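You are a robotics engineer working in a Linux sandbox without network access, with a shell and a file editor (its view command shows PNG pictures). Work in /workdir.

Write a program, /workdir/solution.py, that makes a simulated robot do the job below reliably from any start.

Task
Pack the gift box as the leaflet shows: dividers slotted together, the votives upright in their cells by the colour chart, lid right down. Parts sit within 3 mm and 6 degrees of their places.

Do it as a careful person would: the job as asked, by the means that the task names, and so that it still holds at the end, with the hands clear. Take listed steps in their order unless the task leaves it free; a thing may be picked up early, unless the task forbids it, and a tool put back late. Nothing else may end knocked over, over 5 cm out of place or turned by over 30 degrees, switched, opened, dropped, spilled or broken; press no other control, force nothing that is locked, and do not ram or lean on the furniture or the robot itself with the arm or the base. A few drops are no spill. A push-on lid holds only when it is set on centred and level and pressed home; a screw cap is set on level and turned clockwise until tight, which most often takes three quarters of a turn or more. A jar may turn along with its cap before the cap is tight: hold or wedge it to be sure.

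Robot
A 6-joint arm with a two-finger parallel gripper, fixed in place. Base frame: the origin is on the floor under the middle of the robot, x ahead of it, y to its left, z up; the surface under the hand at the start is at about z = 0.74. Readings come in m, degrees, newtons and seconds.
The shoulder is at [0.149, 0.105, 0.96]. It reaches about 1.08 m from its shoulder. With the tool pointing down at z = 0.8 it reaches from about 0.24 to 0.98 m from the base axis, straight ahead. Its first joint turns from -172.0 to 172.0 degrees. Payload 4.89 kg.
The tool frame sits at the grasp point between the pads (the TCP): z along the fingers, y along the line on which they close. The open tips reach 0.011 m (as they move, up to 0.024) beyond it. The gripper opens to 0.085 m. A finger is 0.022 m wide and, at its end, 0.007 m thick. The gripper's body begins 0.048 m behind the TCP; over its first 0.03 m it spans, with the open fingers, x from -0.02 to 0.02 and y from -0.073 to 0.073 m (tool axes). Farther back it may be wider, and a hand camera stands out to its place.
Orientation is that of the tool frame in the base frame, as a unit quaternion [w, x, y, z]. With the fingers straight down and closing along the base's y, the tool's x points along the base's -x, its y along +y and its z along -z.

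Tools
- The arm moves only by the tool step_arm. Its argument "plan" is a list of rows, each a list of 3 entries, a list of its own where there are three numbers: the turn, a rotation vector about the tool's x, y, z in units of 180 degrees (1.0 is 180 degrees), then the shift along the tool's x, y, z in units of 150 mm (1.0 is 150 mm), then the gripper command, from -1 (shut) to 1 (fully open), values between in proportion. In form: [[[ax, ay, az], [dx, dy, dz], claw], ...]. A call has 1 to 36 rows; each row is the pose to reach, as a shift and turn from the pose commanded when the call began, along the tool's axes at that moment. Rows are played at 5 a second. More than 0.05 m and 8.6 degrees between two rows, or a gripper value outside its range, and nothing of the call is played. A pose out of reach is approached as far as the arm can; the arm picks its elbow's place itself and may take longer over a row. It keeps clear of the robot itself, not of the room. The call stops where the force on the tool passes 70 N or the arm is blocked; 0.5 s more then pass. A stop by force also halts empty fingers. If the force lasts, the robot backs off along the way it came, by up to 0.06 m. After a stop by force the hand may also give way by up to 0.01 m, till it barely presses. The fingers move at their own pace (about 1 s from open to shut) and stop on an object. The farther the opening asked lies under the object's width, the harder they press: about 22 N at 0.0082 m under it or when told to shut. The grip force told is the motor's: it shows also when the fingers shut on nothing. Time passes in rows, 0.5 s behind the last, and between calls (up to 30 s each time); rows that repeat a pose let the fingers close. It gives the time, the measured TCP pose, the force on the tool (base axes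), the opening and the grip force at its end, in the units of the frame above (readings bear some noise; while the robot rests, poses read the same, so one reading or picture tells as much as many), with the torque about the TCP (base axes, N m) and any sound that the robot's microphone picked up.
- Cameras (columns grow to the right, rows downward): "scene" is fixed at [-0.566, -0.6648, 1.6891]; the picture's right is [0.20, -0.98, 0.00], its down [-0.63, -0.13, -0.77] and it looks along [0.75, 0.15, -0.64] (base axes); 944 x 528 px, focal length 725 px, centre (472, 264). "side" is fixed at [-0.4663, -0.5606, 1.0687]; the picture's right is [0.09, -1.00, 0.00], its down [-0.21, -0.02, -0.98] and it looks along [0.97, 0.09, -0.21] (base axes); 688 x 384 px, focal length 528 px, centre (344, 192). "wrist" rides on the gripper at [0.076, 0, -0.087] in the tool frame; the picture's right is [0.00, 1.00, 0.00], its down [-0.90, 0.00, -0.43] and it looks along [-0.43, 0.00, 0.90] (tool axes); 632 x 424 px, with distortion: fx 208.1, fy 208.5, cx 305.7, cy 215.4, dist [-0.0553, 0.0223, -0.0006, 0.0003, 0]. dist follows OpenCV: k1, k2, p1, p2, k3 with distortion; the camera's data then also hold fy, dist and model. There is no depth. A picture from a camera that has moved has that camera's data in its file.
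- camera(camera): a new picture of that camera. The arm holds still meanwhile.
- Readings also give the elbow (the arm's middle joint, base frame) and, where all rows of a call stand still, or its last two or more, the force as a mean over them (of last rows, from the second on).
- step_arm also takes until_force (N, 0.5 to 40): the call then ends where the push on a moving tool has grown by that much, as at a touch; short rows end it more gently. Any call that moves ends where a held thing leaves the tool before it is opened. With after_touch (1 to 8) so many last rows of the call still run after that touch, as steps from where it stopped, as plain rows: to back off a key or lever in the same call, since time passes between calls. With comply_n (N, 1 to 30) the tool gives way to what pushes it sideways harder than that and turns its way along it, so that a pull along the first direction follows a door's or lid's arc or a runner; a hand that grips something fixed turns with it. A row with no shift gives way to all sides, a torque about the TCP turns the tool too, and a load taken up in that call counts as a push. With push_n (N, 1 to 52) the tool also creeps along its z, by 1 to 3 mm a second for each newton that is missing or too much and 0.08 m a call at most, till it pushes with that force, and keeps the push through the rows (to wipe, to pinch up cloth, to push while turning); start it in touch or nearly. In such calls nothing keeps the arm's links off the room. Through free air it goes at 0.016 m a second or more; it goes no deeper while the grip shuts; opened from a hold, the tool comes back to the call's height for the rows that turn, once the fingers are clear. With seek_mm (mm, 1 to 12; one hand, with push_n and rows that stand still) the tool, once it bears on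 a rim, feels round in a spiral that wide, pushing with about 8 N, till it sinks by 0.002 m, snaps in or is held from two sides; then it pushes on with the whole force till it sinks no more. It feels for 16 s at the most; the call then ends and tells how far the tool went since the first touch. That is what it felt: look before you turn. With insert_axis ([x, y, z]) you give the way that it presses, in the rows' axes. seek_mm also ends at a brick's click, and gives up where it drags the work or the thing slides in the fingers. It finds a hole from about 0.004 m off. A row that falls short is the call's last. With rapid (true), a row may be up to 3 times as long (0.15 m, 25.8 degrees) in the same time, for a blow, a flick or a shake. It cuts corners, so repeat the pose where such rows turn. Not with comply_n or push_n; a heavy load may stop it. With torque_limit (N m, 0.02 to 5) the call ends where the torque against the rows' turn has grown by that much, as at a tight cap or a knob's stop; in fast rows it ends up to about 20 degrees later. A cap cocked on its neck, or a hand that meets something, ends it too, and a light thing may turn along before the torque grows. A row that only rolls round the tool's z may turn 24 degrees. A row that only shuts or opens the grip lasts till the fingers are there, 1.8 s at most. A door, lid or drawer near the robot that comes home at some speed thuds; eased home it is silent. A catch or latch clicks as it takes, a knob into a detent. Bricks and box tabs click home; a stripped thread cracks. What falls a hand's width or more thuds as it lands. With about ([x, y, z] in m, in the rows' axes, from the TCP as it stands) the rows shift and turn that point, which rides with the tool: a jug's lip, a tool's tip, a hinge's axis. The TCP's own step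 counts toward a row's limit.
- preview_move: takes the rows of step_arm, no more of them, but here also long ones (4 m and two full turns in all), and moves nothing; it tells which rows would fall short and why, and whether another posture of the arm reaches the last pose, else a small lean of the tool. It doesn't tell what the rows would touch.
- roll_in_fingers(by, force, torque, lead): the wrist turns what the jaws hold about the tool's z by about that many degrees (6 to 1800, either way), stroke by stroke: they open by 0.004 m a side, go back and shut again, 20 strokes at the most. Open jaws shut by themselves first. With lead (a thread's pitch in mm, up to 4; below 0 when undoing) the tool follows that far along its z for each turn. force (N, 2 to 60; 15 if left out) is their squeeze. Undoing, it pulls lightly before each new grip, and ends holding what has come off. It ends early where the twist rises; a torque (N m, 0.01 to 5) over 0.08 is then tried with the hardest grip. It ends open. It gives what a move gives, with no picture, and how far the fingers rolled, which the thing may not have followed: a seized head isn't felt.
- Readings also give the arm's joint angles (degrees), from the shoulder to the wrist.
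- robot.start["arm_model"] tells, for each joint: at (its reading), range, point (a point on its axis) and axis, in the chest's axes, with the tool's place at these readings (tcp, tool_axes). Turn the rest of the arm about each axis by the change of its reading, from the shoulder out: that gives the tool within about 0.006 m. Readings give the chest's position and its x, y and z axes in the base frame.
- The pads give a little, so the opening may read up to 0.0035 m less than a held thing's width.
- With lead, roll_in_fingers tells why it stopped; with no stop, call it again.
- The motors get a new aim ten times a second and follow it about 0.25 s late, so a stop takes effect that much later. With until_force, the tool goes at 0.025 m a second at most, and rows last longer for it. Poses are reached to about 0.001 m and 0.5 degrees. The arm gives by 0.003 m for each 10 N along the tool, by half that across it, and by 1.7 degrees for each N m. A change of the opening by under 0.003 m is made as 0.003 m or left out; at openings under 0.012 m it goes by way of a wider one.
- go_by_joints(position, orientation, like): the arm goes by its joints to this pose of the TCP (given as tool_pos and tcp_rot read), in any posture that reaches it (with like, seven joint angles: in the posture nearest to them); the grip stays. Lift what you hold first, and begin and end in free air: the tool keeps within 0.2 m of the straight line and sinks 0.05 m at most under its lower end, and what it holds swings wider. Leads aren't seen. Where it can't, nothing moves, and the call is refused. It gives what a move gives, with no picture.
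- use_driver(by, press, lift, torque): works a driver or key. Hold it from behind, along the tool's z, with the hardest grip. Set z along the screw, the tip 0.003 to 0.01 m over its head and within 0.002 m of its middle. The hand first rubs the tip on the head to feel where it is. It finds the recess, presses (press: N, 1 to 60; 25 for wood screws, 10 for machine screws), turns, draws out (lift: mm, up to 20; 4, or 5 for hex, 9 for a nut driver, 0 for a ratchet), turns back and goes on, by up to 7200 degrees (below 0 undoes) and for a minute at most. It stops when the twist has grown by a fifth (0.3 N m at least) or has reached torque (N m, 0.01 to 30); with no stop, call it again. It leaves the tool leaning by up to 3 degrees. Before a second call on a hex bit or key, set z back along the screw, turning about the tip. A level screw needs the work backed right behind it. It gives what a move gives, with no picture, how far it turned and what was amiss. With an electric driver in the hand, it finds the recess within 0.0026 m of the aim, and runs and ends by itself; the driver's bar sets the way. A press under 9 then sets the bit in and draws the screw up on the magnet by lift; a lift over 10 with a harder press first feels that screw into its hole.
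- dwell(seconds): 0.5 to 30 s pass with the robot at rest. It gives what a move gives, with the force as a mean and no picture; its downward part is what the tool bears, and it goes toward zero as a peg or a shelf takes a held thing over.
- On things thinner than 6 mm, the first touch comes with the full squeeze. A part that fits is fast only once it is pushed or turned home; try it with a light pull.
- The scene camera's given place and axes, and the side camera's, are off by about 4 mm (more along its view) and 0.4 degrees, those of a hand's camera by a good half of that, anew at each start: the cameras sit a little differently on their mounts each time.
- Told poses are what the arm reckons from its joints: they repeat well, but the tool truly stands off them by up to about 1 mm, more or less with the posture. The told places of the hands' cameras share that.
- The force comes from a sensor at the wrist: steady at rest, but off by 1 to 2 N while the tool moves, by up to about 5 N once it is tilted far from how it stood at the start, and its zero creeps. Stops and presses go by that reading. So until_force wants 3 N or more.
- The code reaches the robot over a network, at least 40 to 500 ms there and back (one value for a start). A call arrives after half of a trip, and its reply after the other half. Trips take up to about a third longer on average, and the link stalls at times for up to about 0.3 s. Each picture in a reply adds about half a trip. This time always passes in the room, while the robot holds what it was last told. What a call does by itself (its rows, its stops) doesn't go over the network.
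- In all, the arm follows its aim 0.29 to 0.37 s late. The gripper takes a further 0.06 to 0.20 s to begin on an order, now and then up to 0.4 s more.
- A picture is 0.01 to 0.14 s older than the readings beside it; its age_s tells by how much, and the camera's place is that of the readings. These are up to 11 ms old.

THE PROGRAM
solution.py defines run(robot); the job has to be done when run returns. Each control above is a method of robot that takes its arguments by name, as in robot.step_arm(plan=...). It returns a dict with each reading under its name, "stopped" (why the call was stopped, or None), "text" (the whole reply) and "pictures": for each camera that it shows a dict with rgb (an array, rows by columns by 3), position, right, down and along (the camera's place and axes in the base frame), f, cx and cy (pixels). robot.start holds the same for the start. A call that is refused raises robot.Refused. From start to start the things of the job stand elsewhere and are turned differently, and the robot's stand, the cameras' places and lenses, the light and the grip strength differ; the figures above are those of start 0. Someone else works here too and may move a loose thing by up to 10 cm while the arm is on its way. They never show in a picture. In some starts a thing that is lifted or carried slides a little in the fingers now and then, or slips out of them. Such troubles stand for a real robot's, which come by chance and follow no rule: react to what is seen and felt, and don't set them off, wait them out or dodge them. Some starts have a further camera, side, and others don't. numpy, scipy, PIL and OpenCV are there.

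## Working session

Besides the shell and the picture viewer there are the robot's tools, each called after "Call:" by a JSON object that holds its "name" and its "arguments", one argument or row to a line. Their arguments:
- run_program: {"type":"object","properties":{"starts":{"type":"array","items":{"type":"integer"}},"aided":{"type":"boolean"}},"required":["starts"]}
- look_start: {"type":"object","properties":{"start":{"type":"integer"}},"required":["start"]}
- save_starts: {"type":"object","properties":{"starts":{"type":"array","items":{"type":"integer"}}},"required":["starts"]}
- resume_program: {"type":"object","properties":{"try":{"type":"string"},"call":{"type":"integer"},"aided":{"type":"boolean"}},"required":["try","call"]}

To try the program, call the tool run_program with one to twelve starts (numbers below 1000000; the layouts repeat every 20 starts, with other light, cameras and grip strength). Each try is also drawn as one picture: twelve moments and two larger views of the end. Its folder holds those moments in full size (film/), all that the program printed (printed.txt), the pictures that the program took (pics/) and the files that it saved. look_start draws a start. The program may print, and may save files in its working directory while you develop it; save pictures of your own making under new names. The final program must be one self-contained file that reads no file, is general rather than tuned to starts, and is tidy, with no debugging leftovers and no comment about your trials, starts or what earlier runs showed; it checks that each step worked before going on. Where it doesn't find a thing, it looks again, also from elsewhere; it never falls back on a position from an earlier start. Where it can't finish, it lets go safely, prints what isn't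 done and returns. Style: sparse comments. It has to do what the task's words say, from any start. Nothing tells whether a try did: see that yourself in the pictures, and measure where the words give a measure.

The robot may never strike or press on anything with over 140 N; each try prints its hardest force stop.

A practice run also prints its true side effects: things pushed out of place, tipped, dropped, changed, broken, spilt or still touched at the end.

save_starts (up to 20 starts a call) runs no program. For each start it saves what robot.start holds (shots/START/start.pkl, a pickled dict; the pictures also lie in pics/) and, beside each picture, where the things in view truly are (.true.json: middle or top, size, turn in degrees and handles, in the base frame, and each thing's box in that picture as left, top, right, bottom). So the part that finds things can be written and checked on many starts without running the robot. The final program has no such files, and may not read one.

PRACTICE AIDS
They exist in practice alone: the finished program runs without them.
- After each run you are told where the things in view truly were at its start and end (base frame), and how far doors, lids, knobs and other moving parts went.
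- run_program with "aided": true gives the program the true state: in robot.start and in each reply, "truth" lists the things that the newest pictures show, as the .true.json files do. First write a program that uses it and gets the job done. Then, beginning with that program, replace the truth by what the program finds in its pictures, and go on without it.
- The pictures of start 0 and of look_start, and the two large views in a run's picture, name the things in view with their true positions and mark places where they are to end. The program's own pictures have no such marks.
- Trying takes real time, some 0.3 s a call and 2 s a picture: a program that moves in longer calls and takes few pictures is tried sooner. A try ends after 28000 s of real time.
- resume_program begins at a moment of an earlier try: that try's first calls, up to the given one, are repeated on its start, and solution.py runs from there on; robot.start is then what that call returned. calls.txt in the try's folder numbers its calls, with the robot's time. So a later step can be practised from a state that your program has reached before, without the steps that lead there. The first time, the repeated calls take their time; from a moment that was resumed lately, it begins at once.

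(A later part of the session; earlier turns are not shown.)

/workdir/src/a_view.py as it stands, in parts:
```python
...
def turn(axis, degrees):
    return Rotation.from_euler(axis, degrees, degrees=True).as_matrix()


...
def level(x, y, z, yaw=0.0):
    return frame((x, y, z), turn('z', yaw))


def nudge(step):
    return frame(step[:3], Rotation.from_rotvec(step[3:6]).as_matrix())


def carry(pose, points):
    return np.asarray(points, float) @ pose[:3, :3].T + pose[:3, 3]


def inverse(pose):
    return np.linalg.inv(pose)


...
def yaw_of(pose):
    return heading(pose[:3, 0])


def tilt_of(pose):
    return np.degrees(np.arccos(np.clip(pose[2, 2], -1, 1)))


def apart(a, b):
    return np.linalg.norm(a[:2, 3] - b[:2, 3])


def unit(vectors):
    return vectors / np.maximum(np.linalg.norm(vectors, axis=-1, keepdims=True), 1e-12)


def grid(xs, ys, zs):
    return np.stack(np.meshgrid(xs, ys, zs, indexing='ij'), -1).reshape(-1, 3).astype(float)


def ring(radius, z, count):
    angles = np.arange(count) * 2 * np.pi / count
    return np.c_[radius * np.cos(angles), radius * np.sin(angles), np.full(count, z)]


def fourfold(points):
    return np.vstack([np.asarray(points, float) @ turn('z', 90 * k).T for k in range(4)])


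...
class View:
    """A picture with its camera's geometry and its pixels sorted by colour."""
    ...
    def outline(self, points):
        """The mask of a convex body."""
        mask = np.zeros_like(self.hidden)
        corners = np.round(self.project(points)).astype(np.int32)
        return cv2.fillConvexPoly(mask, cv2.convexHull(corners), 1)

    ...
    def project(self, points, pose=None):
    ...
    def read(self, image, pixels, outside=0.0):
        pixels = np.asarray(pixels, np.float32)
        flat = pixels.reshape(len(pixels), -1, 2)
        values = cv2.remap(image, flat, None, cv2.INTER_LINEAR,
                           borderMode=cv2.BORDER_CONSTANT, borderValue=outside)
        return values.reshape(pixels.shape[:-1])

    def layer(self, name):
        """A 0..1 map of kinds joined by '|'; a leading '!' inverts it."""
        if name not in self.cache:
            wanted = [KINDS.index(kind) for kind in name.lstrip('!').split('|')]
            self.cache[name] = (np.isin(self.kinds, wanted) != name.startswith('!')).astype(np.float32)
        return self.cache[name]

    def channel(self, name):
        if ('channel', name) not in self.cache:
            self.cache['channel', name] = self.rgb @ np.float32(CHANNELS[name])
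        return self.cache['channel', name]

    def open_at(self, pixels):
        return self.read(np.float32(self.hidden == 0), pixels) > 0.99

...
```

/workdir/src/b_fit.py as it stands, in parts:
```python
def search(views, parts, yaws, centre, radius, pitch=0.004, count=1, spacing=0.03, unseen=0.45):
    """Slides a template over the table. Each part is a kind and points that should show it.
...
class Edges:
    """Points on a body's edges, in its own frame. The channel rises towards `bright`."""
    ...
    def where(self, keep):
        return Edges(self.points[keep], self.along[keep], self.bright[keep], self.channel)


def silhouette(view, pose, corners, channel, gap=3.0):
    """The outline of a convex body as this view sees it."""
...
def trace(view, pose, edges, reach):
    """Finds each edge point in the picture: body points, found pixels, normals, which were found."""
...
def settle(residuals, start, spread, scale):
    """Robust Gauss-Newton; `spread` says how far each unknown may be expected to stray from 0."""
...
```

View /workdir/pics/a.png

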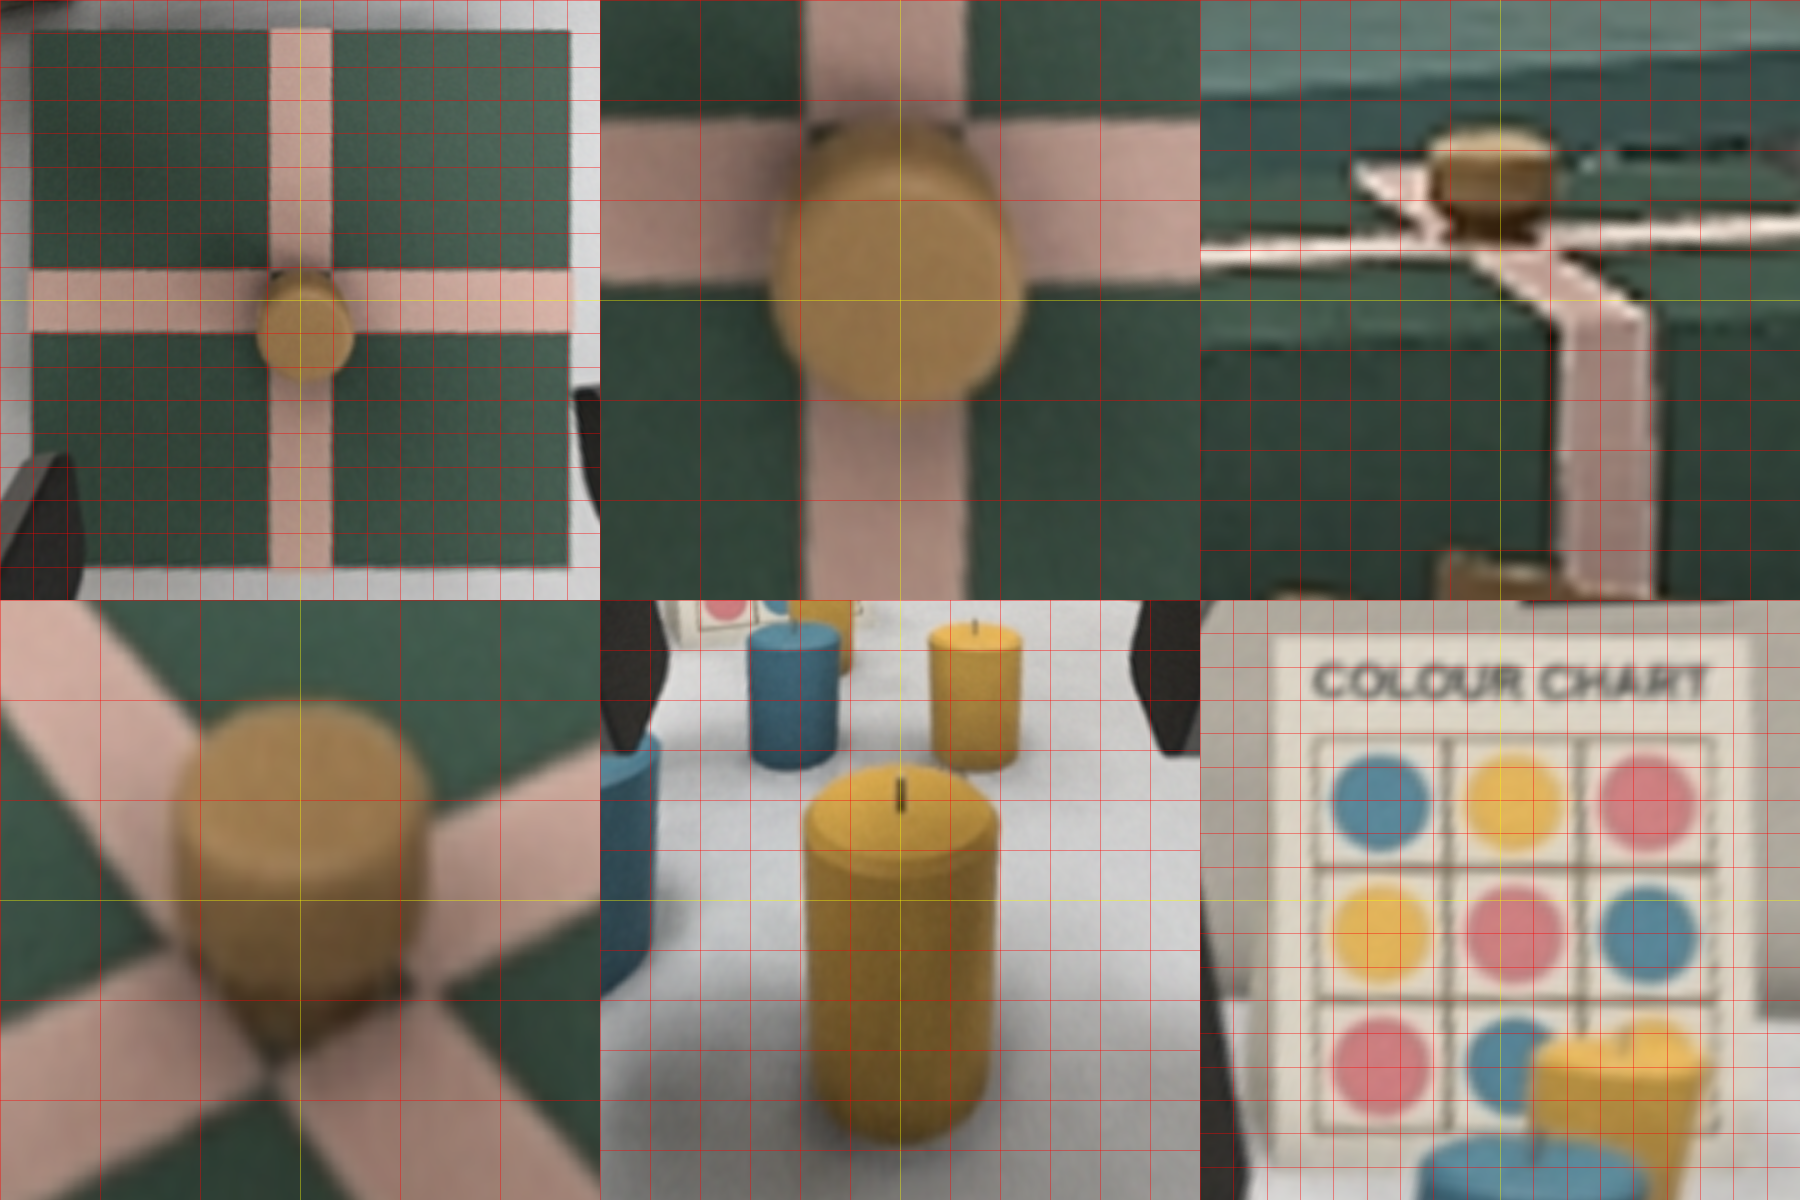

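```bash
cd /workdir; cat > src/c_things.py <<'E'


# Every body's frame lies in the middle of its foot, z up.
RIM, FLOOR, GROOVE, CELL = 0.0378, 0.0076, 0.0238, 0.0477
CARD_HEIGHT, CARD_FOOT, RACK_SLOTS = 0.030, 0.012, (-0.06, -0.02, 0.02, 0.06)
VOTIVE_HEIGHT, LID_HEIGHT = 0.0497, 0.0625
CARD = np.vstack([grid([-0.0738, 0.0738], [-0.00135, 0.00135], [0.002, 0.028]),
                  grid([-0.0718, 0.0718], [-0.00135, 0.00135], [0, CARD_HEIGHT])])
VOTIVE = np.vstack([ring(0.0175, 0, 48), ring(0.0192, 0.0475, 48), ring(0.0172, VOTIVE_HEIGHT, 48)])
VOTIVE_CORE = np.vstack([ring(0.013, z, 8) for z in (0.008, 0.028, 0.048)])
LID = grid([-0.081, 0.081], [-0.081, 0.081], [0, LID_HEIGHT])
BOX = grid([-0.081, 0.081], [-0.081, 0.081], [0, RIM])
RACK = np.vstack([grid([-0.06, 0.06], [-0.08, 0.08], [0, 0.008]), grid([-0.056, 0.056], [-0.08, 0.08], [0.022])])
ON_TABLE = (0.02, 0.02, 0.001, 0, 0, 0.2)
WOOD = 'brown|yellow'


def board(across, up):
    """Points on the sloping face of the leaflet or the chart, seen from the front."""
    return grid(across, up, [0]) @ turn('x', 62).T


DISCS = board([-0.039, 0, 0.039], [0.107, 0.068, 0.029]).reshape(3, 3, 3).transpose(1, 0, 2)
BOX_TEMPLATE = [('cream', fourfold(grid([0.066], np.linspace(-0.06, 0.06, 6), [RIM]))),
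                ('!cream', fourfold(grid([0.084], np.linspace(-0.07, 0.07, 6), [RIM]))),
                ('table', fourfold(grid([0.112], [-0.05, 0, 0.05], [0]))),
                ('!table', fourfold(grid([0.073], [-0.072, 0], [RIM])))]
LID_TEMPLATE = [('green', fourfold(grid([0.017, 0.045, 0.074], [0.017, 0.045, 0.074], [LID_HEIGHT]))),
                ('ribbon', fourfold(grid([0.03, 0.05, 0.07], [-0.003, 0.003], [LID_HEIGHT])))]
RACK_TEMPLATE = [(WOOD, grid([-0.054, 0.054], np.linspace(-0.074, 0.074, 7), [0.012])),
                 (WOOD, grid(np.linspace(-0.054, 0.054, 5), [-0.074, 0, 0.074], [0.012])),
                 ('!' + WOOD, grid([-0.068, 0.068], [-0.078, -0.04, 0, 0.04, 0.078], [0.012])),
                 ('!' + WOOD, grid(np.linspace(-0.05, 0.05, 5), [-0.09, 0.09], [0.012]))]
CHART_TEMPLATE = [('pink|blue|yellow', DISCS.reshape(-1, 3)),
                  ('cream', board([-0.0195, 0.0195], [0.0485, 0.0875])),
                  ('cream', np.vstack([board([-0.064, 0.064], [0.029, 0.068, 0.107]), board([-0.04, 0, 0.04], [0.14])]))]
LEAFLET_TEMPLATE = [('cream', board(np.linspace(-0.2, 0.2, 12), [0.012])),
                    ('cream', board([-0.2, 0.2], [0.012, 0.06, 0.12])),
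                    ('table', grid(np.linspace(-0.2, 0.2, 12), [-0.012], [0])),
                    ('table', board([-0.225], [0.0, 0.012])), ('table', board([0.225], [0.0, 0.012])),
                    ('green', board([0.09, 0.125], [0.025, 0.065]))]
SOLIDS = {'votive': np.vstack([ring(0.0192, z, 12) for z in (0.01, 0.03, 0.05)]),
          'box': fourfold(grid([0.079], np.linspace(-0.079, 0.079, 12), [0.015, RIM])),
          'lid': np.vstack([fourfold(grid([0.081], np.linspace(-0.081, 0.081, 12), [0, 0.03, LID_HEIGHT])),
                            ring(0.0125, 0.084, 6)]),
          'rack': grid(np.linspace(-0.06, 0.06, 9), np.linspace(-0.08, 0.08, 11), [0.022]),
          'card': grid(np.linspace(-0.074, 0.074, 11), [0], [0, CARD_HEIGHT]),
          'chart': board(np.linspace(-0.07, 0.07, 9), np.linspace(0, 0.157, 9)),
          'leaflet': board(np.linspace(-0.21, 0.21, 22), np.linspace(0, 0.3, 16))}


def votive_template(colour):
    return [(colour, ring(0.014, 0.048, 8)), (shaded(colour), ring(0.012, 0.028, 6)),
            (shaded(colour), ring(0.011, 0.008, 6))]


def shaded(colour):
    return WOOD if colour == 'yellow' else colour


def box_edges(view, pose):
    spots = np.arange(-0.068, 0.069, 0.003)
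    eye = inverse(pose) @ view.pose[:, 3]
    edges = []
    for offset, facing, ys in ((0.075, -1, spots[np.abs(np.abs(spots) - GROOVE) > 0.005]), (0.078, 1, spots)):
        points = fourfold(grid([offset], ys, [RIM]))
        outward = fourfold(np.tile([1, 0, 0], (len(ys), 1)))
        side = Edges(points, np.cross(UP, outward), facing * outward, 'light')
        edges.append(side if facing < 0 else side.where((unit(eye[:3] - points) * outward).sum(1) < -0.15))
    return edges


def lid_edges(view, pose):
    spots = np.arange(0.028, 0.078, 0.003)
    ribbons = [Edges(fourfold(grid(spots, [side * 0.0093], [LID_HEIGHT])), fourfold(np.tile([1, 0, 0], (len(spots), 1))),
                     fourfold(np.tile([0, -side, 0], (len(spots), 1))), 'red') for side in (1, -1)]
    return ribbons + [silhouette(view, pose, LID, 'unred', 5)]


def rack_edges(view, pose):
    return [silhouette(view, pose, RACK, 'brown')]


def card_edges(view, pose):
    return [silhouette(view, pose, CARD, 'brown', 1)]


def card_end_edges(view, pose):
    """The ends of a divider, which stand out from the rack."""
    edges = silhouette(view, pose, CARD, 'brown', 1)
    rack = view.outline(carry(pose @ level(0, 0, -CARD_FOOT), RACK * (1.04, 2, 1)))
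    return [edges.where(view.read(np.float32(rack), view.project(carry(pose, edges.points))) < 0.1)]


def votive_edges(colour):
    def model(view, pose):
        edges = silhouette(view, pose, VOTIVE, colour, 2)
        if not len(edges.points):
            return []
        pixels = view.project(carry(pose, edges.points))
        beyond = pixels + 5 * unit(pixels - pixels.mean(0))
        alone = view.read(view.layer(colour), beyond) < 0.5
        return [edges.where(alone) if alone.mean() > 0.6 else edges]
    return model


def calibrate(views, box):
    """Fits the hand camera's true place on its mount, and the box, to several views of the box."""
    values = np.zeros(12)
    spread = (0.005,) * 3 + (0.008,) * 3 + (0.02, 0.02, 0.0007, 0, 0, 0.2)
    for reach in (9, 6, 4, 3, 2, 2):
        traced = []
        for view in views:
            view.pose, now = view.told @ nudge(values[:6]), box @ nudge(values[6:])
            seen, _ = fit([view], box_edges, now, (0.02, 0.02, 0.01, 0, 0, 0.2), (reach, reach / 2, 2))
            traced += [(view,) + trace(view, seen, edges, 2) for edges in box_edges(view, seen)]

        def residuals(guess):
            mount, pose = nudge(guess[:6]), box @ nudge(guess[6:])
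            return np.concatenate([((view.project(carry(pose, points), view.told @ mount) - pixels) * normal).sum(1)[found]
                                   for view, points, pixels, normal, found in traced]) / 3

        values = settle(residuals, values, spread, max(0.15, (reach - 2) / 3))
    mount, box = nudge(values[:6]), box @ nudge(values[6:])
    agreement = []
    for view in views:
        view.pose = view.told @ mount
        seen, share = fit([view], box_edges, box, ON_TABLE, (2,))
        agreement.append(share if apart(seen, box) < 0.001 else 0.0)
    return mount, box, agreement


def read_chart(views, chart):
    """The chart's colours, top row first, or None if they aren't plain to see."""
    patch = ring(0.007, 0, 6) @ turn('x', 62).T
    pattern = []
    for disc in DISCS.reshape(-1, 3):
        shares = np.array([[view.share(colour, carry(chart, disc + patch)) for colour in COLOURS] for view in views])
        shares = shares[np.isfinite(shares).all(1)]
        if not len(shares) or shares.mean(0).max() < 0.7:
            return None
        pattern.append(COLOURS[shares.mean(0).argmax()])
    return pattern if all(pattern.count(colour) == 3 for colour in COLOURS) else None


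def notch_depth(view, card):
    """How much the top edge of a divider darkens where its slots would open."""
    dips = []
    for x in (-GROOVE, GROOVE):
        xs = x + np.arange(-0.012, 0.0121, 0.0005)
        pixels = view.project(carry(card, grid(xs, np.linspace(-0.002, 0.002, 9), [CARD_HEIGHT]))).reshape(len(xs), 9, 2)
        if view.open_at(pixels).all():
            strip = view.read(view.channel('light'), pixels)
            flanks = np.abs(xs - x) > 0.006
            line = strip[:, strip[flanks].mean(0).argmax()]
            trend = np.polyval(np.polyfit(xs[flanks], line[flanks], 1), xs)
            dips.append(np.abs(line / trend - 1)[np.abs(xs - x) < 0.003].mean())
    return dips
E
cat > t9.py <<'E'
for f in 'a_view b_fit c_things'.split(): exec(open(f'src/{f}.py').read())
import pickle,json,time
np.set_printoptions(suppress=True,linewidth=200,precision=4)
def ps(T): return f'({T[0,3]:.4f},{T[1,3]:.4f},{T[2,3]:.4f}) yaw {yaw_of(T):.2f} tilt {tilt_of(T):.1f}'
for i in range(20):
    s=pickle.load(open(f'shots/{i}/start.pkl','rb')); T=json.load(open(f'shots/{i}/pics/000_scene.true.json'))['things']
    b=[t for t in T if t['name']=='gift box'][0]; t0=time.time(); o=[]
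    for c in ('scene','side','wrist'):
        v=View(s['pictures'][c],opening=.085 if c=='wrist' else None)
        r=search([v],BOX_TEMPLATE,range(0,90,10),(0,0),1.0,pitch=.008,count=2,spacing=.1)
        o.append(f"{c} {r[0][0]:.2f} {np.linalg.norm(r[0][1][:2,3]-b['centre'][:2]):.3f} /{r[1][0]:.2f}")
    print(i,*o,round(time.time()-t0,1),sep=' | ')
S=pickle.load(open('runs/004_start0/shots.pkl','rb'))
V=[View(s[1],opening=s[2]['gripper_width']) for s in S]
t0=time.time()
for idx in ((1,2,3,5),(0,2,4,7),(0,2,4,5,6),range(12)):
    M,box,ag=calibrate([V[i] for i in idx],level(.463,-.404,.74,-142)); print(M[:3,3]*1e3,Rotation.from_matrix(M[:3,:3]).as_rotvec(degrees=True),ps(box),np.round(ag,2),time.time()-t0)
V=[View(s[1],M,opening=s[2]['gripper_width']) for s in S]
for name,tp,yaws,vs in (('lid',LID_TEMPLATE,range(0,90,6),(23,)),('rack',RACK_TEMPLATE,range(0,180,6),(23,)),('leaflet',LEAFLET_TEMPLATE,range(0,360,3),(23,22,24)),('chart',CHART_TEMPLATE,range(0,360,8),(24,)),('chart',CHART_TEMPLATE,range(0,360,8),(22,))):
    t0=time.time(); r=search([V[i] for i in vs],tp,yaws,(.46,-.4),.6,pitch=.005,count=2,spacing=.1); print(name,round(r[0][0],2),ps(r[0][1]),round(r[1][0],2),time.time()-t0)
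    if name=='chart': print(read_chart([V[i] for i in vs],r[0][1]))
    if name=='lid': p,q=fit([V[23]],lid_edges,r[0][1],ON_TABLE); print(ps(p),q)
    if name=='rack':
        for i in (23,12,14,15,16,17):
            p,q=fit([V[i]],rack_edges,r[0][1],ON_TABLE); print(i,ps(p),round(q,2))
            for y in RACK_SLOTS:
                c,q=fit([V[i]],card_end_edges,p@level(0,y,CARD_FOOT),(.01,.003,.0005,0,0,.02)); print('    ',(inverse(p)@c)[:3,3]*1e3,ps(c),round(q,2),np.round(notch_depth(V[i],c),2))
for col in COLOURS:
    for vs in ((23,),(24,)):
        r=search([V[i] for i in vs],votive_template(col),[0],(.46,-.4),.6,pitch=.003,count=5)
        for sc,p in r:
            p,q=fit([V[i] for i in vs],votive_edges(col),p,(.02,.02,0,0,0,0),(4,2)); print(col,vs,round(sc,2),ps(p),round(q,2))
E
python3 t9.py
```

```text
0 | scene 0.41 0.025 /0.29 | side 0.25 0.012 /0.23 | wrist 0.62 0.004 /0.15 | 0.2
1 | scene 0.45 0.008 /0.19 | side 0.38 0.004 /0.21 | wrist 0.24 0.004 /0.17 | 0.2
2 | scene 0.49 0.007 /0.24 | side 0.20 0.005 /0.17 | wrist 0.49 0.005 /0.15 | 0.2
3 | scene 0.50 0.004 /0.20 | side 0.32 0.014 /0.24 | wrist 0.15 0.320 /0.15 | 0.2
4 | scene 0.62 0.011 /0.22 | side 0.35 0.011 /0.26 | wrist 0.15 0.002 /0.14 | 0.2
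5 | scene 0.50 0.014 /0.20 | side 0.41 0.006 /0.28 | wrist 0.45 0.006 /0.23 | 0.2
6 | scene 0.48 0.008 /0.26 | side 0.23 0.008 /0.22 | wrist 0.16 0.011 /0.14 | 0.2
7 | scene 0.37 0.017 /0.17 | side 0.27 0.406 /0.22 | wrist 0.53 0.005 /0.23 | 0.2
8 | scene 0.57 0.018 /0.21 | side 0.36 0.024 /0.27 | wrist 0.41 0.002 /0.26 | 0.2
9 | scene 0.47 0.025 /0.23 | side 0.29 0.011 /0.25 | wrist 0.16 0.700 /0.15 | 0.2
10 | scene 0.44 0.002 /0.28 | side 0.39 0.006 /0.19 | wrist 0.21 0.339 /0.20 | 0.2
11 | scene 0.61 0.012 /0.34 | side 0.43 0.004 /0.26 | wrist 0.38 0.004 /0.15 | 0.2
12 | scene 0.34 0.002 /0.23 | side 0.28 0.422 /0.26 | wrist 0.22 0.008 /0.20 | 0.2
13 | scene 0.52 0.005 /0.26 | side 0.21 0.472 /0.20 | wrist 0.51 0.004 /0.15 | 0.2
14 | scene 0.38 0.010 /0.25 | side 0.26 0.426 /0.25 | wrist 0.22 0.438 /0.16 | 0.2
15 | scene 0.50 0.012 /0.26 | side 0.25 0.517 /0.24 | wrist 0.41 0.004 /0.16 | 0.2
16 | scene 0.51 0.006 /0.26 | side 0.35 0.003 /0.31 | wrist 0.24 0.003 /0.16 | 0.2
17 | scene 0.45 0.013 /0.28 | side 0.29 0.013 /0.27 | wrist 0.49 0.005 /0.26 | 0.2
18 | scene 0.55 0.010 /0.25 | side 0.29 0.380 /0.28 | wrist 0.37 0.008 /0.16 | 0.2
19 | scene 0.67 0.005 /0.23 | side 0.35 0.009 /0.26 | wrist 0.53 0.009 /0.17 | 0.2
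[-0.9637 -1.5538  5.6619] [0.0662 0.1808 0.0779] (0.4595,-0.4077,0.7399) yaw -143.92 tilt 0.0 [1. 1. 1. 1.] 0.504265308380127
[-0.4544 -1.1985  5.4663] [0.1375 0.0759 0.0337] (0.4594,-0.4075,0.7401) yaw -143.91 tilt 0.0 [0.99 1.   1.   1.  ] 0.965329647064209
[-0.6895 -1.5502  5.5932] [0.0809 0.1284 0.08  ] (0.4594,-0.4076,0.7399) yaw -143.94 tilt 0.0 [0.99 1.   1.   1.   1.  ] 1.530022144317627
[-0.8726 -1.5048  5.8192] [0.0949 0.1713 0.0899] (0.4594,-0.4076,0.7398) yaw -143.93 tilt 0.0 [0.99 1.   1.   1.   1.   1.   1.   1.   1.   0.99 1.   0.99] 3.1657910346984863
lid 0.63 (0.8400,-0.1650,0.7400) yaw 36.00 tilt 0.0 0.33 0.027891159057617188
(0.8417,-0.1651,0.7400) yaw 32.43 tilt 0.0 0.9666666666666667
rack 0.72 (0.5850,-0.2450,0.7400) yaw 60.00 tilt 0.0 0.11 0.04597353935241699
23 (0.5878,-0.2439,0.7396) yaw 61.62 tilt 0.0 0.63
     [  1.0553 -59.5324  11.9787] (0.6407,-0.2713,0.7516) yaw 61.32 tilt 0.0 0.94 [0.02 0.06]
     [  1.1522 -19.7719  11.9827] (0.6057,-0.2523,0.7516) yaw 61.64 tilt 0.0 0.97 [0.04 0.03]
     [ 0.8786 20.5123 11.9983] (0.5701,-0.2334,0.7516) yaw 61.60 tilt 0.0 0.97 [0.18 0.25]
     [ 1.1502 60.4283 12.0054] (0.5352,-0.2142,0.7516) yaw 61.62 tilt 0.0 1.0 [0.19 0.17]
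12 (0.5866,-0.2433,0.7391) yaw 61.74 tilt 0.0 0.68
     [  0.0595 -60.7717  11.7558] (0.6402,-0.2720,0.7508) yaw 61.76 tilt 0.0 1.0 [0.01 0.01]
     [ -0.0406 -20.3453  11.7778] (0.6045,-0.2529,0.7508) yaw 61.78 tilt 0.0 1.0 [0.02 0.01]
     [-0.0993 19.8438 11.9161] (0.5691,-0.2339,0.7510) yaw 61.73 tilt 0.0 1.0 [0.45 0.35]
     [-0.187  60.1552 12.0217] (0.5335,-0.2149,0.7511) yaw 61.70 tilt 0.0 1.0 [0.29 0.3 ]
14 (0.5865,-0.2431,0.7396) yaw 61.69 tilt 0.0 0.49
     [  0. -60.  12.] (0.6393,-0.2716,0.7516) yaw 61.69 tilt 0.0 0.0 [0.04 0.01]
     [  0.5079 -20.2169  11.8731] (0.6046,-0.2522,0.7515) yaw 61.61 tilt 0.0 1.0 [0.01 0.01]
     [ 0.1152 20.3988 11.8879] (0.5686,-0.2333,0.7515) yaw 61.63 tilt 0.0 1.0 [0.29 0.34]
     [-0.0166 60.4066 11.4061] (0.5333,-0.2145,0.7510) yaw 61.64 tilt 0.0 0.65 [0.13 0.18]
15 (0.5881,-0.2437,0.7395) yaw 61.62 tilt 0.0 0.57
     [ -0.0361 -58.665   11.3354] (0.6397,-0.2716,0.7509) yaw 61.75 tilt 0.0 1.0 [0.07]
     [ -0.0736 -18.5075  11.4776] (0.6044,-0.2525,0.7510) yaw 61.77 tilt 0.0 1.0 [0.03 0.03]
     [-0.2204 21.8144 11.9222] (0.5688,-0.2335,0.7514) yaw 61.68 tilt 0.0 1.0 [0.3 0.4]
     [-0.2951 61.8766 12.0582] (0.5336,-0.2145,0.7516) yaw 61.62 tilt 0.0 0.75 [0.26 0.31]
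16 (0.5865,-0.2431,0.7393) yaw 61.74 tilt 0.0 0.5
     [  0.2022 -60.1081  11.8955] (0.6396,-0.2714,0.7512) yaw 61.92 tilt 0.0 1.0 [0.02]
     [  0.0396 -19.8418  11.9856] (0.6040,-0.2525,0.7513) yaw 61.69 tilt 0.0 0.82 [0.03 0.01]
     [ 0.2095 20.463  11.9919] (0.5686,-0.2332,0.7513) yaw 61.62 tilt 0.0 0.76 [0.42 0.21]
     [-0.2418 60.5577 12.1178] (0.5331,-0.2147,0.7514) yaw 61.50 tilt 0.0 0.86 [0.07]
17 (0.5873,-0.2437,0.7386) yaw 61.71 tilt 0.0 0.66
     [  0.0102 -60.1568  11.8434] (0.6402,-0.2722,0.7505) yaw 61.74 tilt 0.0 0.97 [0.01 0.01]
     [ -0.033  -19.9596  11.8572] (0.6048,-0.2532,0.7505) yaw 61.73 tilt 0.0 1.0 [0.01 0.03]
     [-0.2248 20.3191 11.9525] (0.5693,-0.2342,0.7506) yaw 61.69 tilt 0.0 1.0 [0.36 0.39]
     [-0.3816 60.584  11.9939] (0.5337,-0.2153,0.7506) yaw 61.78 tilt 0.0 1.0 [0.42 0.34]
leaflet 0.84 (0.6600,-0.4350,0.7400) yaw -138.00 tilt 0.0 0.12 0.29232048988342285
chart 0.84 (0.3900,-0.7950,0.7400) yaw -120.00 tilt 0.0 0.41 0.06995964050292969
['blue', 'yellow', 'pink', 'yellow', 'pink', 'blue', 'pink', 'blue', 'yellow']
chart 0.71 (0.3900,-0.8000,0.7400) yaw -120.00 tilt 0.0 0.3 0.0704348087310791
['blue', 'yellow', 'pink', 'yellow', 'pink', 'blue', 'pink', 'blue', 'yellow']
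pink (23,) 0.95 (0.3273,-0.4796,0.7400) yaw 0.00 tilt 0.0 1.0
pink (23,) 0.94 (0.3043,-0.3698,0.7400) yaw 0.00 tilt 0.0 0.84
pink (23,) 0.75 (0.4418,-0.6209,0.7400) yaw 0.00 tilt 0.0 1.0
pink (23,) 0.18 (0.4484,-0.6398,0.7400) yaw 0.00 tilt 0.0 0.43
pink (23,) 0.1 (0.7901,-0.8080,0.7400) yaw 0.00 tilt 0.0 0.57
pink (24,) 0.98 (0.3053,-0.3696,0.7400) yaw 0.00 tilt 0.0 1.0
pink (24,) 0.97 (0.3285,-0.4792,0.7400) yaw 0.00 tilt 0.0 1.0
pink (24,) 0.85 (0.4438,-0.6193,0.7400) yaw 0.00 tilt 0.0 1.0
pink (24,) 0.32 (0.4474,-0.6222,0.7400) yaw 0.00 tilt 0.0 0.48
pink (24,) 0.15 (0.4837,-0.9997,0.7400) yaw 0.00 tilt 0.0 0.58
blue (23,) 0.97 (0.2432,-0.5467,0.7400) yaw 0.00 tilt 0.0 1.0
blue (23,) 0.94 (0.3153,-0.5966,0.7400) yaw 0.00 tilt 0.0 1.0
blue (23,) 0.93 (0.2698,-0.6601,0.7400) yaw 0.00 tilt 0.0 1.0
blue (23,) 0.12 (0.3110,-0.6171,0.7400) yaw 0.00 tilt 0.0 0.4
blue (23,) 0.09 (-0.1400,-1.0000,0.7400) yaw 0.00 tilt 0.0 0.0
blue (24,) 0.97 (0.3160,-0.5963,0.7400) yaw 0.00 tilt 0.0 1.0
blue (24,) 0.96 (0.2706,-0.6598,0.7400) yaw 0.00 tilt 0.0 1.0
blue (24,) 0.95 (0.2440,-0.5465,0.7400) yaw 0.00 tilt 0.0 1.0
blue (24,) 0.09 (-0.1400,-0.5020,0.7400) yaw 0.00 tilt 0.0 0.0
blue (24,) 0.09 (-0.1400,-0.4720,0.7400) yaw 0.00 tilt 0.0 0.0
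yellow (23,) 0.87 (0.2054,-0.6968,0.7400) yaw 0.00 tilt 0.0 1.0
yellow (23,) 0.87 (0.1635,-0.5642,0.7400) yaw 0.00 tilt 0.0 0.95
yellow (23,) 0.31 (0.3270,-0.7515,0.7400) yaw 0.00 tilt 0.0 1.0
yellow (23,) 0.15 (0.2003,-0.7084,0.7400) yaw 0.00 tilt 0.0 0.45
yellow (23,) 0.13 (0.3245,-0.7658,0.7400) yaw 0.00 tilt 0.0 0.5
yellow (24,) 0.94 (0.1641,-0.5640,0.7400) yaw 0.00 tilt 0.0 1.0
yellow (24,) 0.93 (0.3269,-0.7522,0.7400) yaw 0.00 tilt 0.0 1.0
yellow (24,) 0.71 (0.2057,-0.6988,0.7400) yaw 0.00 tilt 0.0 1.0
yellow (24,) 0.38 (0.6391,-0.2653,0.7400) yaw 0.00 tilt 0.0 0.12
yellow (24,) 0.38 (0.6065,-0.2549,0.7400) yaw 0.00 tilt 0.0 0.23
```

```bash
cd /workdir && ls -la . src runs && cat src/a_view.py
```

```text
.:
total 76
drwxr-xr-x  7 agent agent 4096 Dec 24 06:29 .
drwxr-xr-x 22 root  root  4096 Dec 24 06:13 ..
-rw-r--r--  1 agent agent  792 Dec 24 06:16 dump.py
drwxr-xr-x  2 agent agent 4096 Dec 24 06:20 pics
drwxr-xr-x  7 agent agent 4096 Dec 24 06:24 runs
drwxr-xr-x 22 agent agent 4096 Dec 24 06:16 shots
-rw-r--r--  1 agent agent 1703 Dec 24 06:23 solution.py
drwxr-xr-x  2 agent agent 4096 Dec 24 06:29 src
drwxr-xr-x  3 agent agent 4096 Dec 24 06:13 start0
-rw-r--r--  1 agent agent 1050 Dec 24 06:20 t1.py
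-rw-r--r--  1 agent agent  754 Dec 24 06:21 t2.py
-rw-r--r--  1 agent agent 3415 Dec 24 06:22 t3.py
-rw-r--r--  1 agent agent 1266 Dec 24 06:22 t4.py
-rw-r--r--  1 agent agent 1588 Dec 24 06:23 t5.py
-rw-r--r--  1 agent agent 2100 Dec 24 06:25 t6.py
-rw-r--r--  1 agent agent  913 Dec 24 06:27 t7.py
-rw-r--r--  1 agent agent 3325 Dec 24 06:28 t8.py
-rw-r--r--  1 agent agent 2487 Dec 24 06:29 t9.py
-rw-r--r--  1 agent agent 3463 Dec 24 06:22 vis.py

runs:
total 28
drwxr-xr-x 7 agent agent 4096 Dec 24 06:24 .
drwxr-xr-x 7 agent agent 4096 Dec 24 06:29 ..
drwxr-xr-x 3 agent agent 4096 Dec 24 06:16 002_start11
drwxr-xr-x 4 agent agent 4096 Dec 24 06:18 003_start0
drwxr-xr-x 4 agent agent 4096 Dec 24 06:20 004_start0
drwxr-xr-x 4 agent agent 4096 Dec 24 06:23 005_start0
drwxr-xr-x 4 agent agent 4096 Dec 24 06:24 006_start0

src:
total 32
drwxr-xr-x 2 agent agent 4096 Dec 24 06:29 .
drwxr-xr-x 7 agent agent 4096 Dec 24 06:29 ..
-rw-r--r-- 1 agent agent 7706 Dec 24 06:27 a_view.py
-rw-r--r-- 1 agent agent 6598 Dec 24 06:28 b_fit.py
-rw-r--r-- 1 agent agent 8056 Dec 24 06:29 c_things.py
"""Packs the votive gift box: dividers, votives by the colour chart, lid."""
import cv2
import numpy as np
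from scipy import ndimage
from scipy.spatial.transform import Rotation

TABLE = 0.74
DOWN = np.diag([-1.0, 1.0, -1.0])
UP = np.array([0.0, 0.0, 1.0])
CAMERA_AT = np.array([0.0757, 0.0, -0.0872])
CAMERA_AXES = np.array([[0, 1, 0], [-0.90254, 0, -0.4306], [-0.4306, 0, 0.90254]]).T

# log(red / green) and log(blue / green), relative to the table top
HUES = {'table': (0.0, 0.0), 'cream': (0.04, -0.11), 'ribbon': (0.15, -0.07),
        'green': (-0.25, -0.11), 'brown': (0.23, -0.35), 'pink': (0.46, 0.0),
        'blue': (-0.36, 0.13), 'yellow': (0.24, -0.70)}
KINDS = list(HUES) + ['dark']
COLOURS = ('pink', 'blue', 'yellow')
CHANNELS = {'light': (1 / 3, 1 / 3, 1 / 3), 'shade': (-1 / 3, -1 / 3, -1 / 3),
            'brown': (1, 0, -1), 'pink': (1, -0.7, -0.3), 'blue': (-1, 0.3, 0.7),
            'yellow': (0.3, 0.7, -1), 'red': (1, 0, 0), 'unred': (-1, 0, 0)}


def turn(axis, degrees):
    return Rotation.from_euler(axis, degrees, degrees=True).as_matrix()


def frame(position=(0, 0, 0), axes=np.eye(3)):
    result = np.eye(4)
    result[:3, :3], result[:3, 3] = axes, position
    return result


def level(x, y, z, yaw=0.0):
    return frame((x, y, z), turn('z', yaw))


def nudge(step):
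    return frame(step[:3], Rotation.from_rotvec(step[3:6]).as_matrix())


def carry(pose, points):
    return np.asarray(points, float) @ pose[:3, :3].T + pose[:3, 3]


def inverse(pose):
    return np.linalg.inv(pose)


def wrap(angle, period=360.0):
    return (angle + period / 2) % period - period / 2


def heading(vector):
    return np.degrees(np.arctan2(vector[1], vector[0]))


def yaw_of(pose):
    return heading(pose[:3, 0])


def tilt_of(pose):
    return np.degrees(np.arccos(np.clip(pose[2, 2], -1, 1)))


def apart(a, b):
    return np.linalg.norm(a[:2, 3] - b[:2, 3])


def unit(vectors):
    return vectors / np.maximum(np.linalg.norm(vectors, axis=-1, keepdims=True), 1e-12)


def grid(xs, ys, zs):
    return np.stack(np.meshgrid(xs, ys, zs, indexing='ij'), -1).reshape(-1, 3).astype(float)


def ring(radius, z, count):
    angles = np.arange(count) * 2 * np.pi / count
    return np.c_[radius * np.cos(angles), radius * np.sin(angles), np.full(count, z)]


def fourfold(points):
    return np.vstack([np.asarray(points, float) @ turn('z', 90 * k).T for k in range(4)])


def tip_length(opening):
    return 0.0237 - 0.0127 * (opening / 0.085) ** 2.5


class View:
    """A picture with its camera's geometry and its pixels sorted by colour."""

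    def __init__(self, picture, mount=np.eye(4), opening=None, white=None):
        self.focal = np.array([picture['f'], picture.get('fy', picture['f'])])
        self.centre = np.array([picture['cx'], picture['cy']]) - 0.5
        self.lens = np.array(picture.get('dist', np.zeros(5)), float)
        u, _, vt = np.linalg.svd(np.array([picture[k] for k in ('right', 'down', 'along')], float).T)
        self.told = frame(picture['position'], u @ vt)
        self.pose = self.told @ mount
        self.tool = self.told @ inverse(frame(CAMERA_AT, CAMERA_AXES))
        raw = np.asarray(picture['rgb'], np.float32)[..., :3]
        self.white = self.neutral(raw) if white is None else white
        self.rgb = raw / np.float32(self.white)
        self.hidden = np.zeros(raw.shape[:2], np.uint8)
        if opening is not None:
            self.hide_hand(opening)
        self.kinds = self.classify()
        self.cache = {}

    @staticmethod
    def neutral(raw):
        """The colour cast, taken from the bluest large grey area: the table top."""
        logs = np.log(cv2.blur(raw, (5, 5))[::3, ::3].reshape(-1, 3) + 4)
        hue = logs[:, [0, 2]] - logs[:, [1]]
        hue = hue[(logs[:, 1] > np.median(logs[:, 1]) - 0.3) & (np.abs(hue) < 0.17).all(1)]
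        if len(hue) < 100:
            return np.ones(3)
        blueness = hue[:, 1] - hue[:, 0]
        red, blue = np.median(hue[blueness >= np.percentile(blueness, 85)], 0)
        return np.exp([red, 0.0, blue])

    def classify(self):
        smooth = cv2.GaussianBlur(self.rgb, (0, 0), 0.8) + 4
        red, blue = np.log(smooth[..., 0] / smooth[..., 1]), np.log(smooth[..., 2] / smooth[..., 1])
        kinds = np.argmin([(red - u) ** 2 + (blue - v) ** 2 for u, v in HUES.values()], 0)
        dark = (kinds < 3) & (smooth[..., 1] < 0.36 * np.percentile(smooth[::4, ::4, 1], 90))
        return np.where(dark, KINDS.index('dark'), kinds).astype(np.uint8)

    def hide_hand(self, opening):
        half, tip = opening / 2, tip_length(opening) + 0.001
        pad = (0.012, [(half - 0.001, tip), (half + 0.009, tip), (half + 0.016, tip - 0.02),
                       (half - 0.001, tip - 0.04), (half + 0.016, tip - 0.04)])
        link = (0.02, [(half + 0.001, tip - 0.042), (half + 0.02, tip - 0.04), (half + 0.036, tip - 0.055),
                       (0.076, -0.07), (0.02, -0.09), (half / 2, -0.06)])
        palm = (0.03, [(0, -0.06), (0.04, -0.06), (0.04, -0.09), (0, -0.09)])
        for side in (1, -1):
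            for depth, outline in (pad, link, palm):
                self.hide(carry(self.tool, [(x, side * y, z) for x in (-depth, depth) for y, z in outline]))
        self.hidden[:6] = 1
        self.hidden = cv2.dilate(self.hidden, np.ones((5, 5), np.uint8))

    def outline(self, points):
        """The mask of a convex body."""
        mask = np.zeros_like(self.hidden)
        corners = np.round(self.project(points)).astype(np.int32)
        return cv2.fillConvexPoly(mask, cv2.convexHull(corners), 1)

    def hide(self, points):
        self.hidden |= self.outline(points)

    def plain(self, points, pose=None):
        """Image coordinates at unit focal length, before the lens distorts them."""
        pose = self.pose if pose is None else pose
        local = (np.asarray(points) - pose[:3, 3]) @ pose[:3, :3]
        return np.clip(local[..., :2] / np.maximum(local[..., 2:], 1e-4), -2.5, 2.5)

    def project(self, points, pose=None):
        xy = self.plain(points, pose)
        x, y = xy[..., 0], xy[..., 1]
        k1, k2, p1, p2, k3 = self.lens
        r = x * x + y * y
        gain = 1 + r * (k1 + r * (k2 + r * k3))
        bent = np.stack([x * gain + 2 * p1 * x * y + p2 * (r + 2 * x * x),
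                         y * gain + p1 * (r + 2 * y * y) + 2 * p2 * x * y], -1)
        return bent * self.focal + self.centre

    def read(self, image, pixels, outside=0.0):
        pixels = np.asarray(pixels, np.float32)
        flat = pixels.reshape(len(pixels), -1, 2)
        values = cv2.remap(image, flat, None, cv2.INTER_LINEAR,
                           borderMode=cv2.BORDER_CONSTANT, borderValue=outside)
        return values.reshape(pixels.shape[:-1])

    def layer(self, name):
        """A 0..1 map of kinds joined by '|'; a leading '!' inverts it."""
        if name not in self.cache:
            wanted = [KINDS.index(kind) for kind in name.lstrip('!').split('|')]
            self.cache[name] = (np.isin(self.kinds, wanted) != name.startswith('!')).astype(np.float32)
        return self.cache[name]

    def channel(self, name):
        if ('channel', name) not in self.cache:
            self.cache['channel', name] = self.rgb @ np.float32(CHANNELS[name])
        return self.cache['channel', name]

    def open_at(self, pixels):
        return self.read(np.float32(self.hidden == 0), pixels) > 0.99

    def share(self, name, points):
        """The share of the visible points that show this kind; NaN if few are visible."""
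        pixels = self.project(points)
        seen = self.open_at(pixels)
        return float(self.read(self.layer(name), pixels)[seen].mean()) if seen.mean() > 0.25 else np.nan
```

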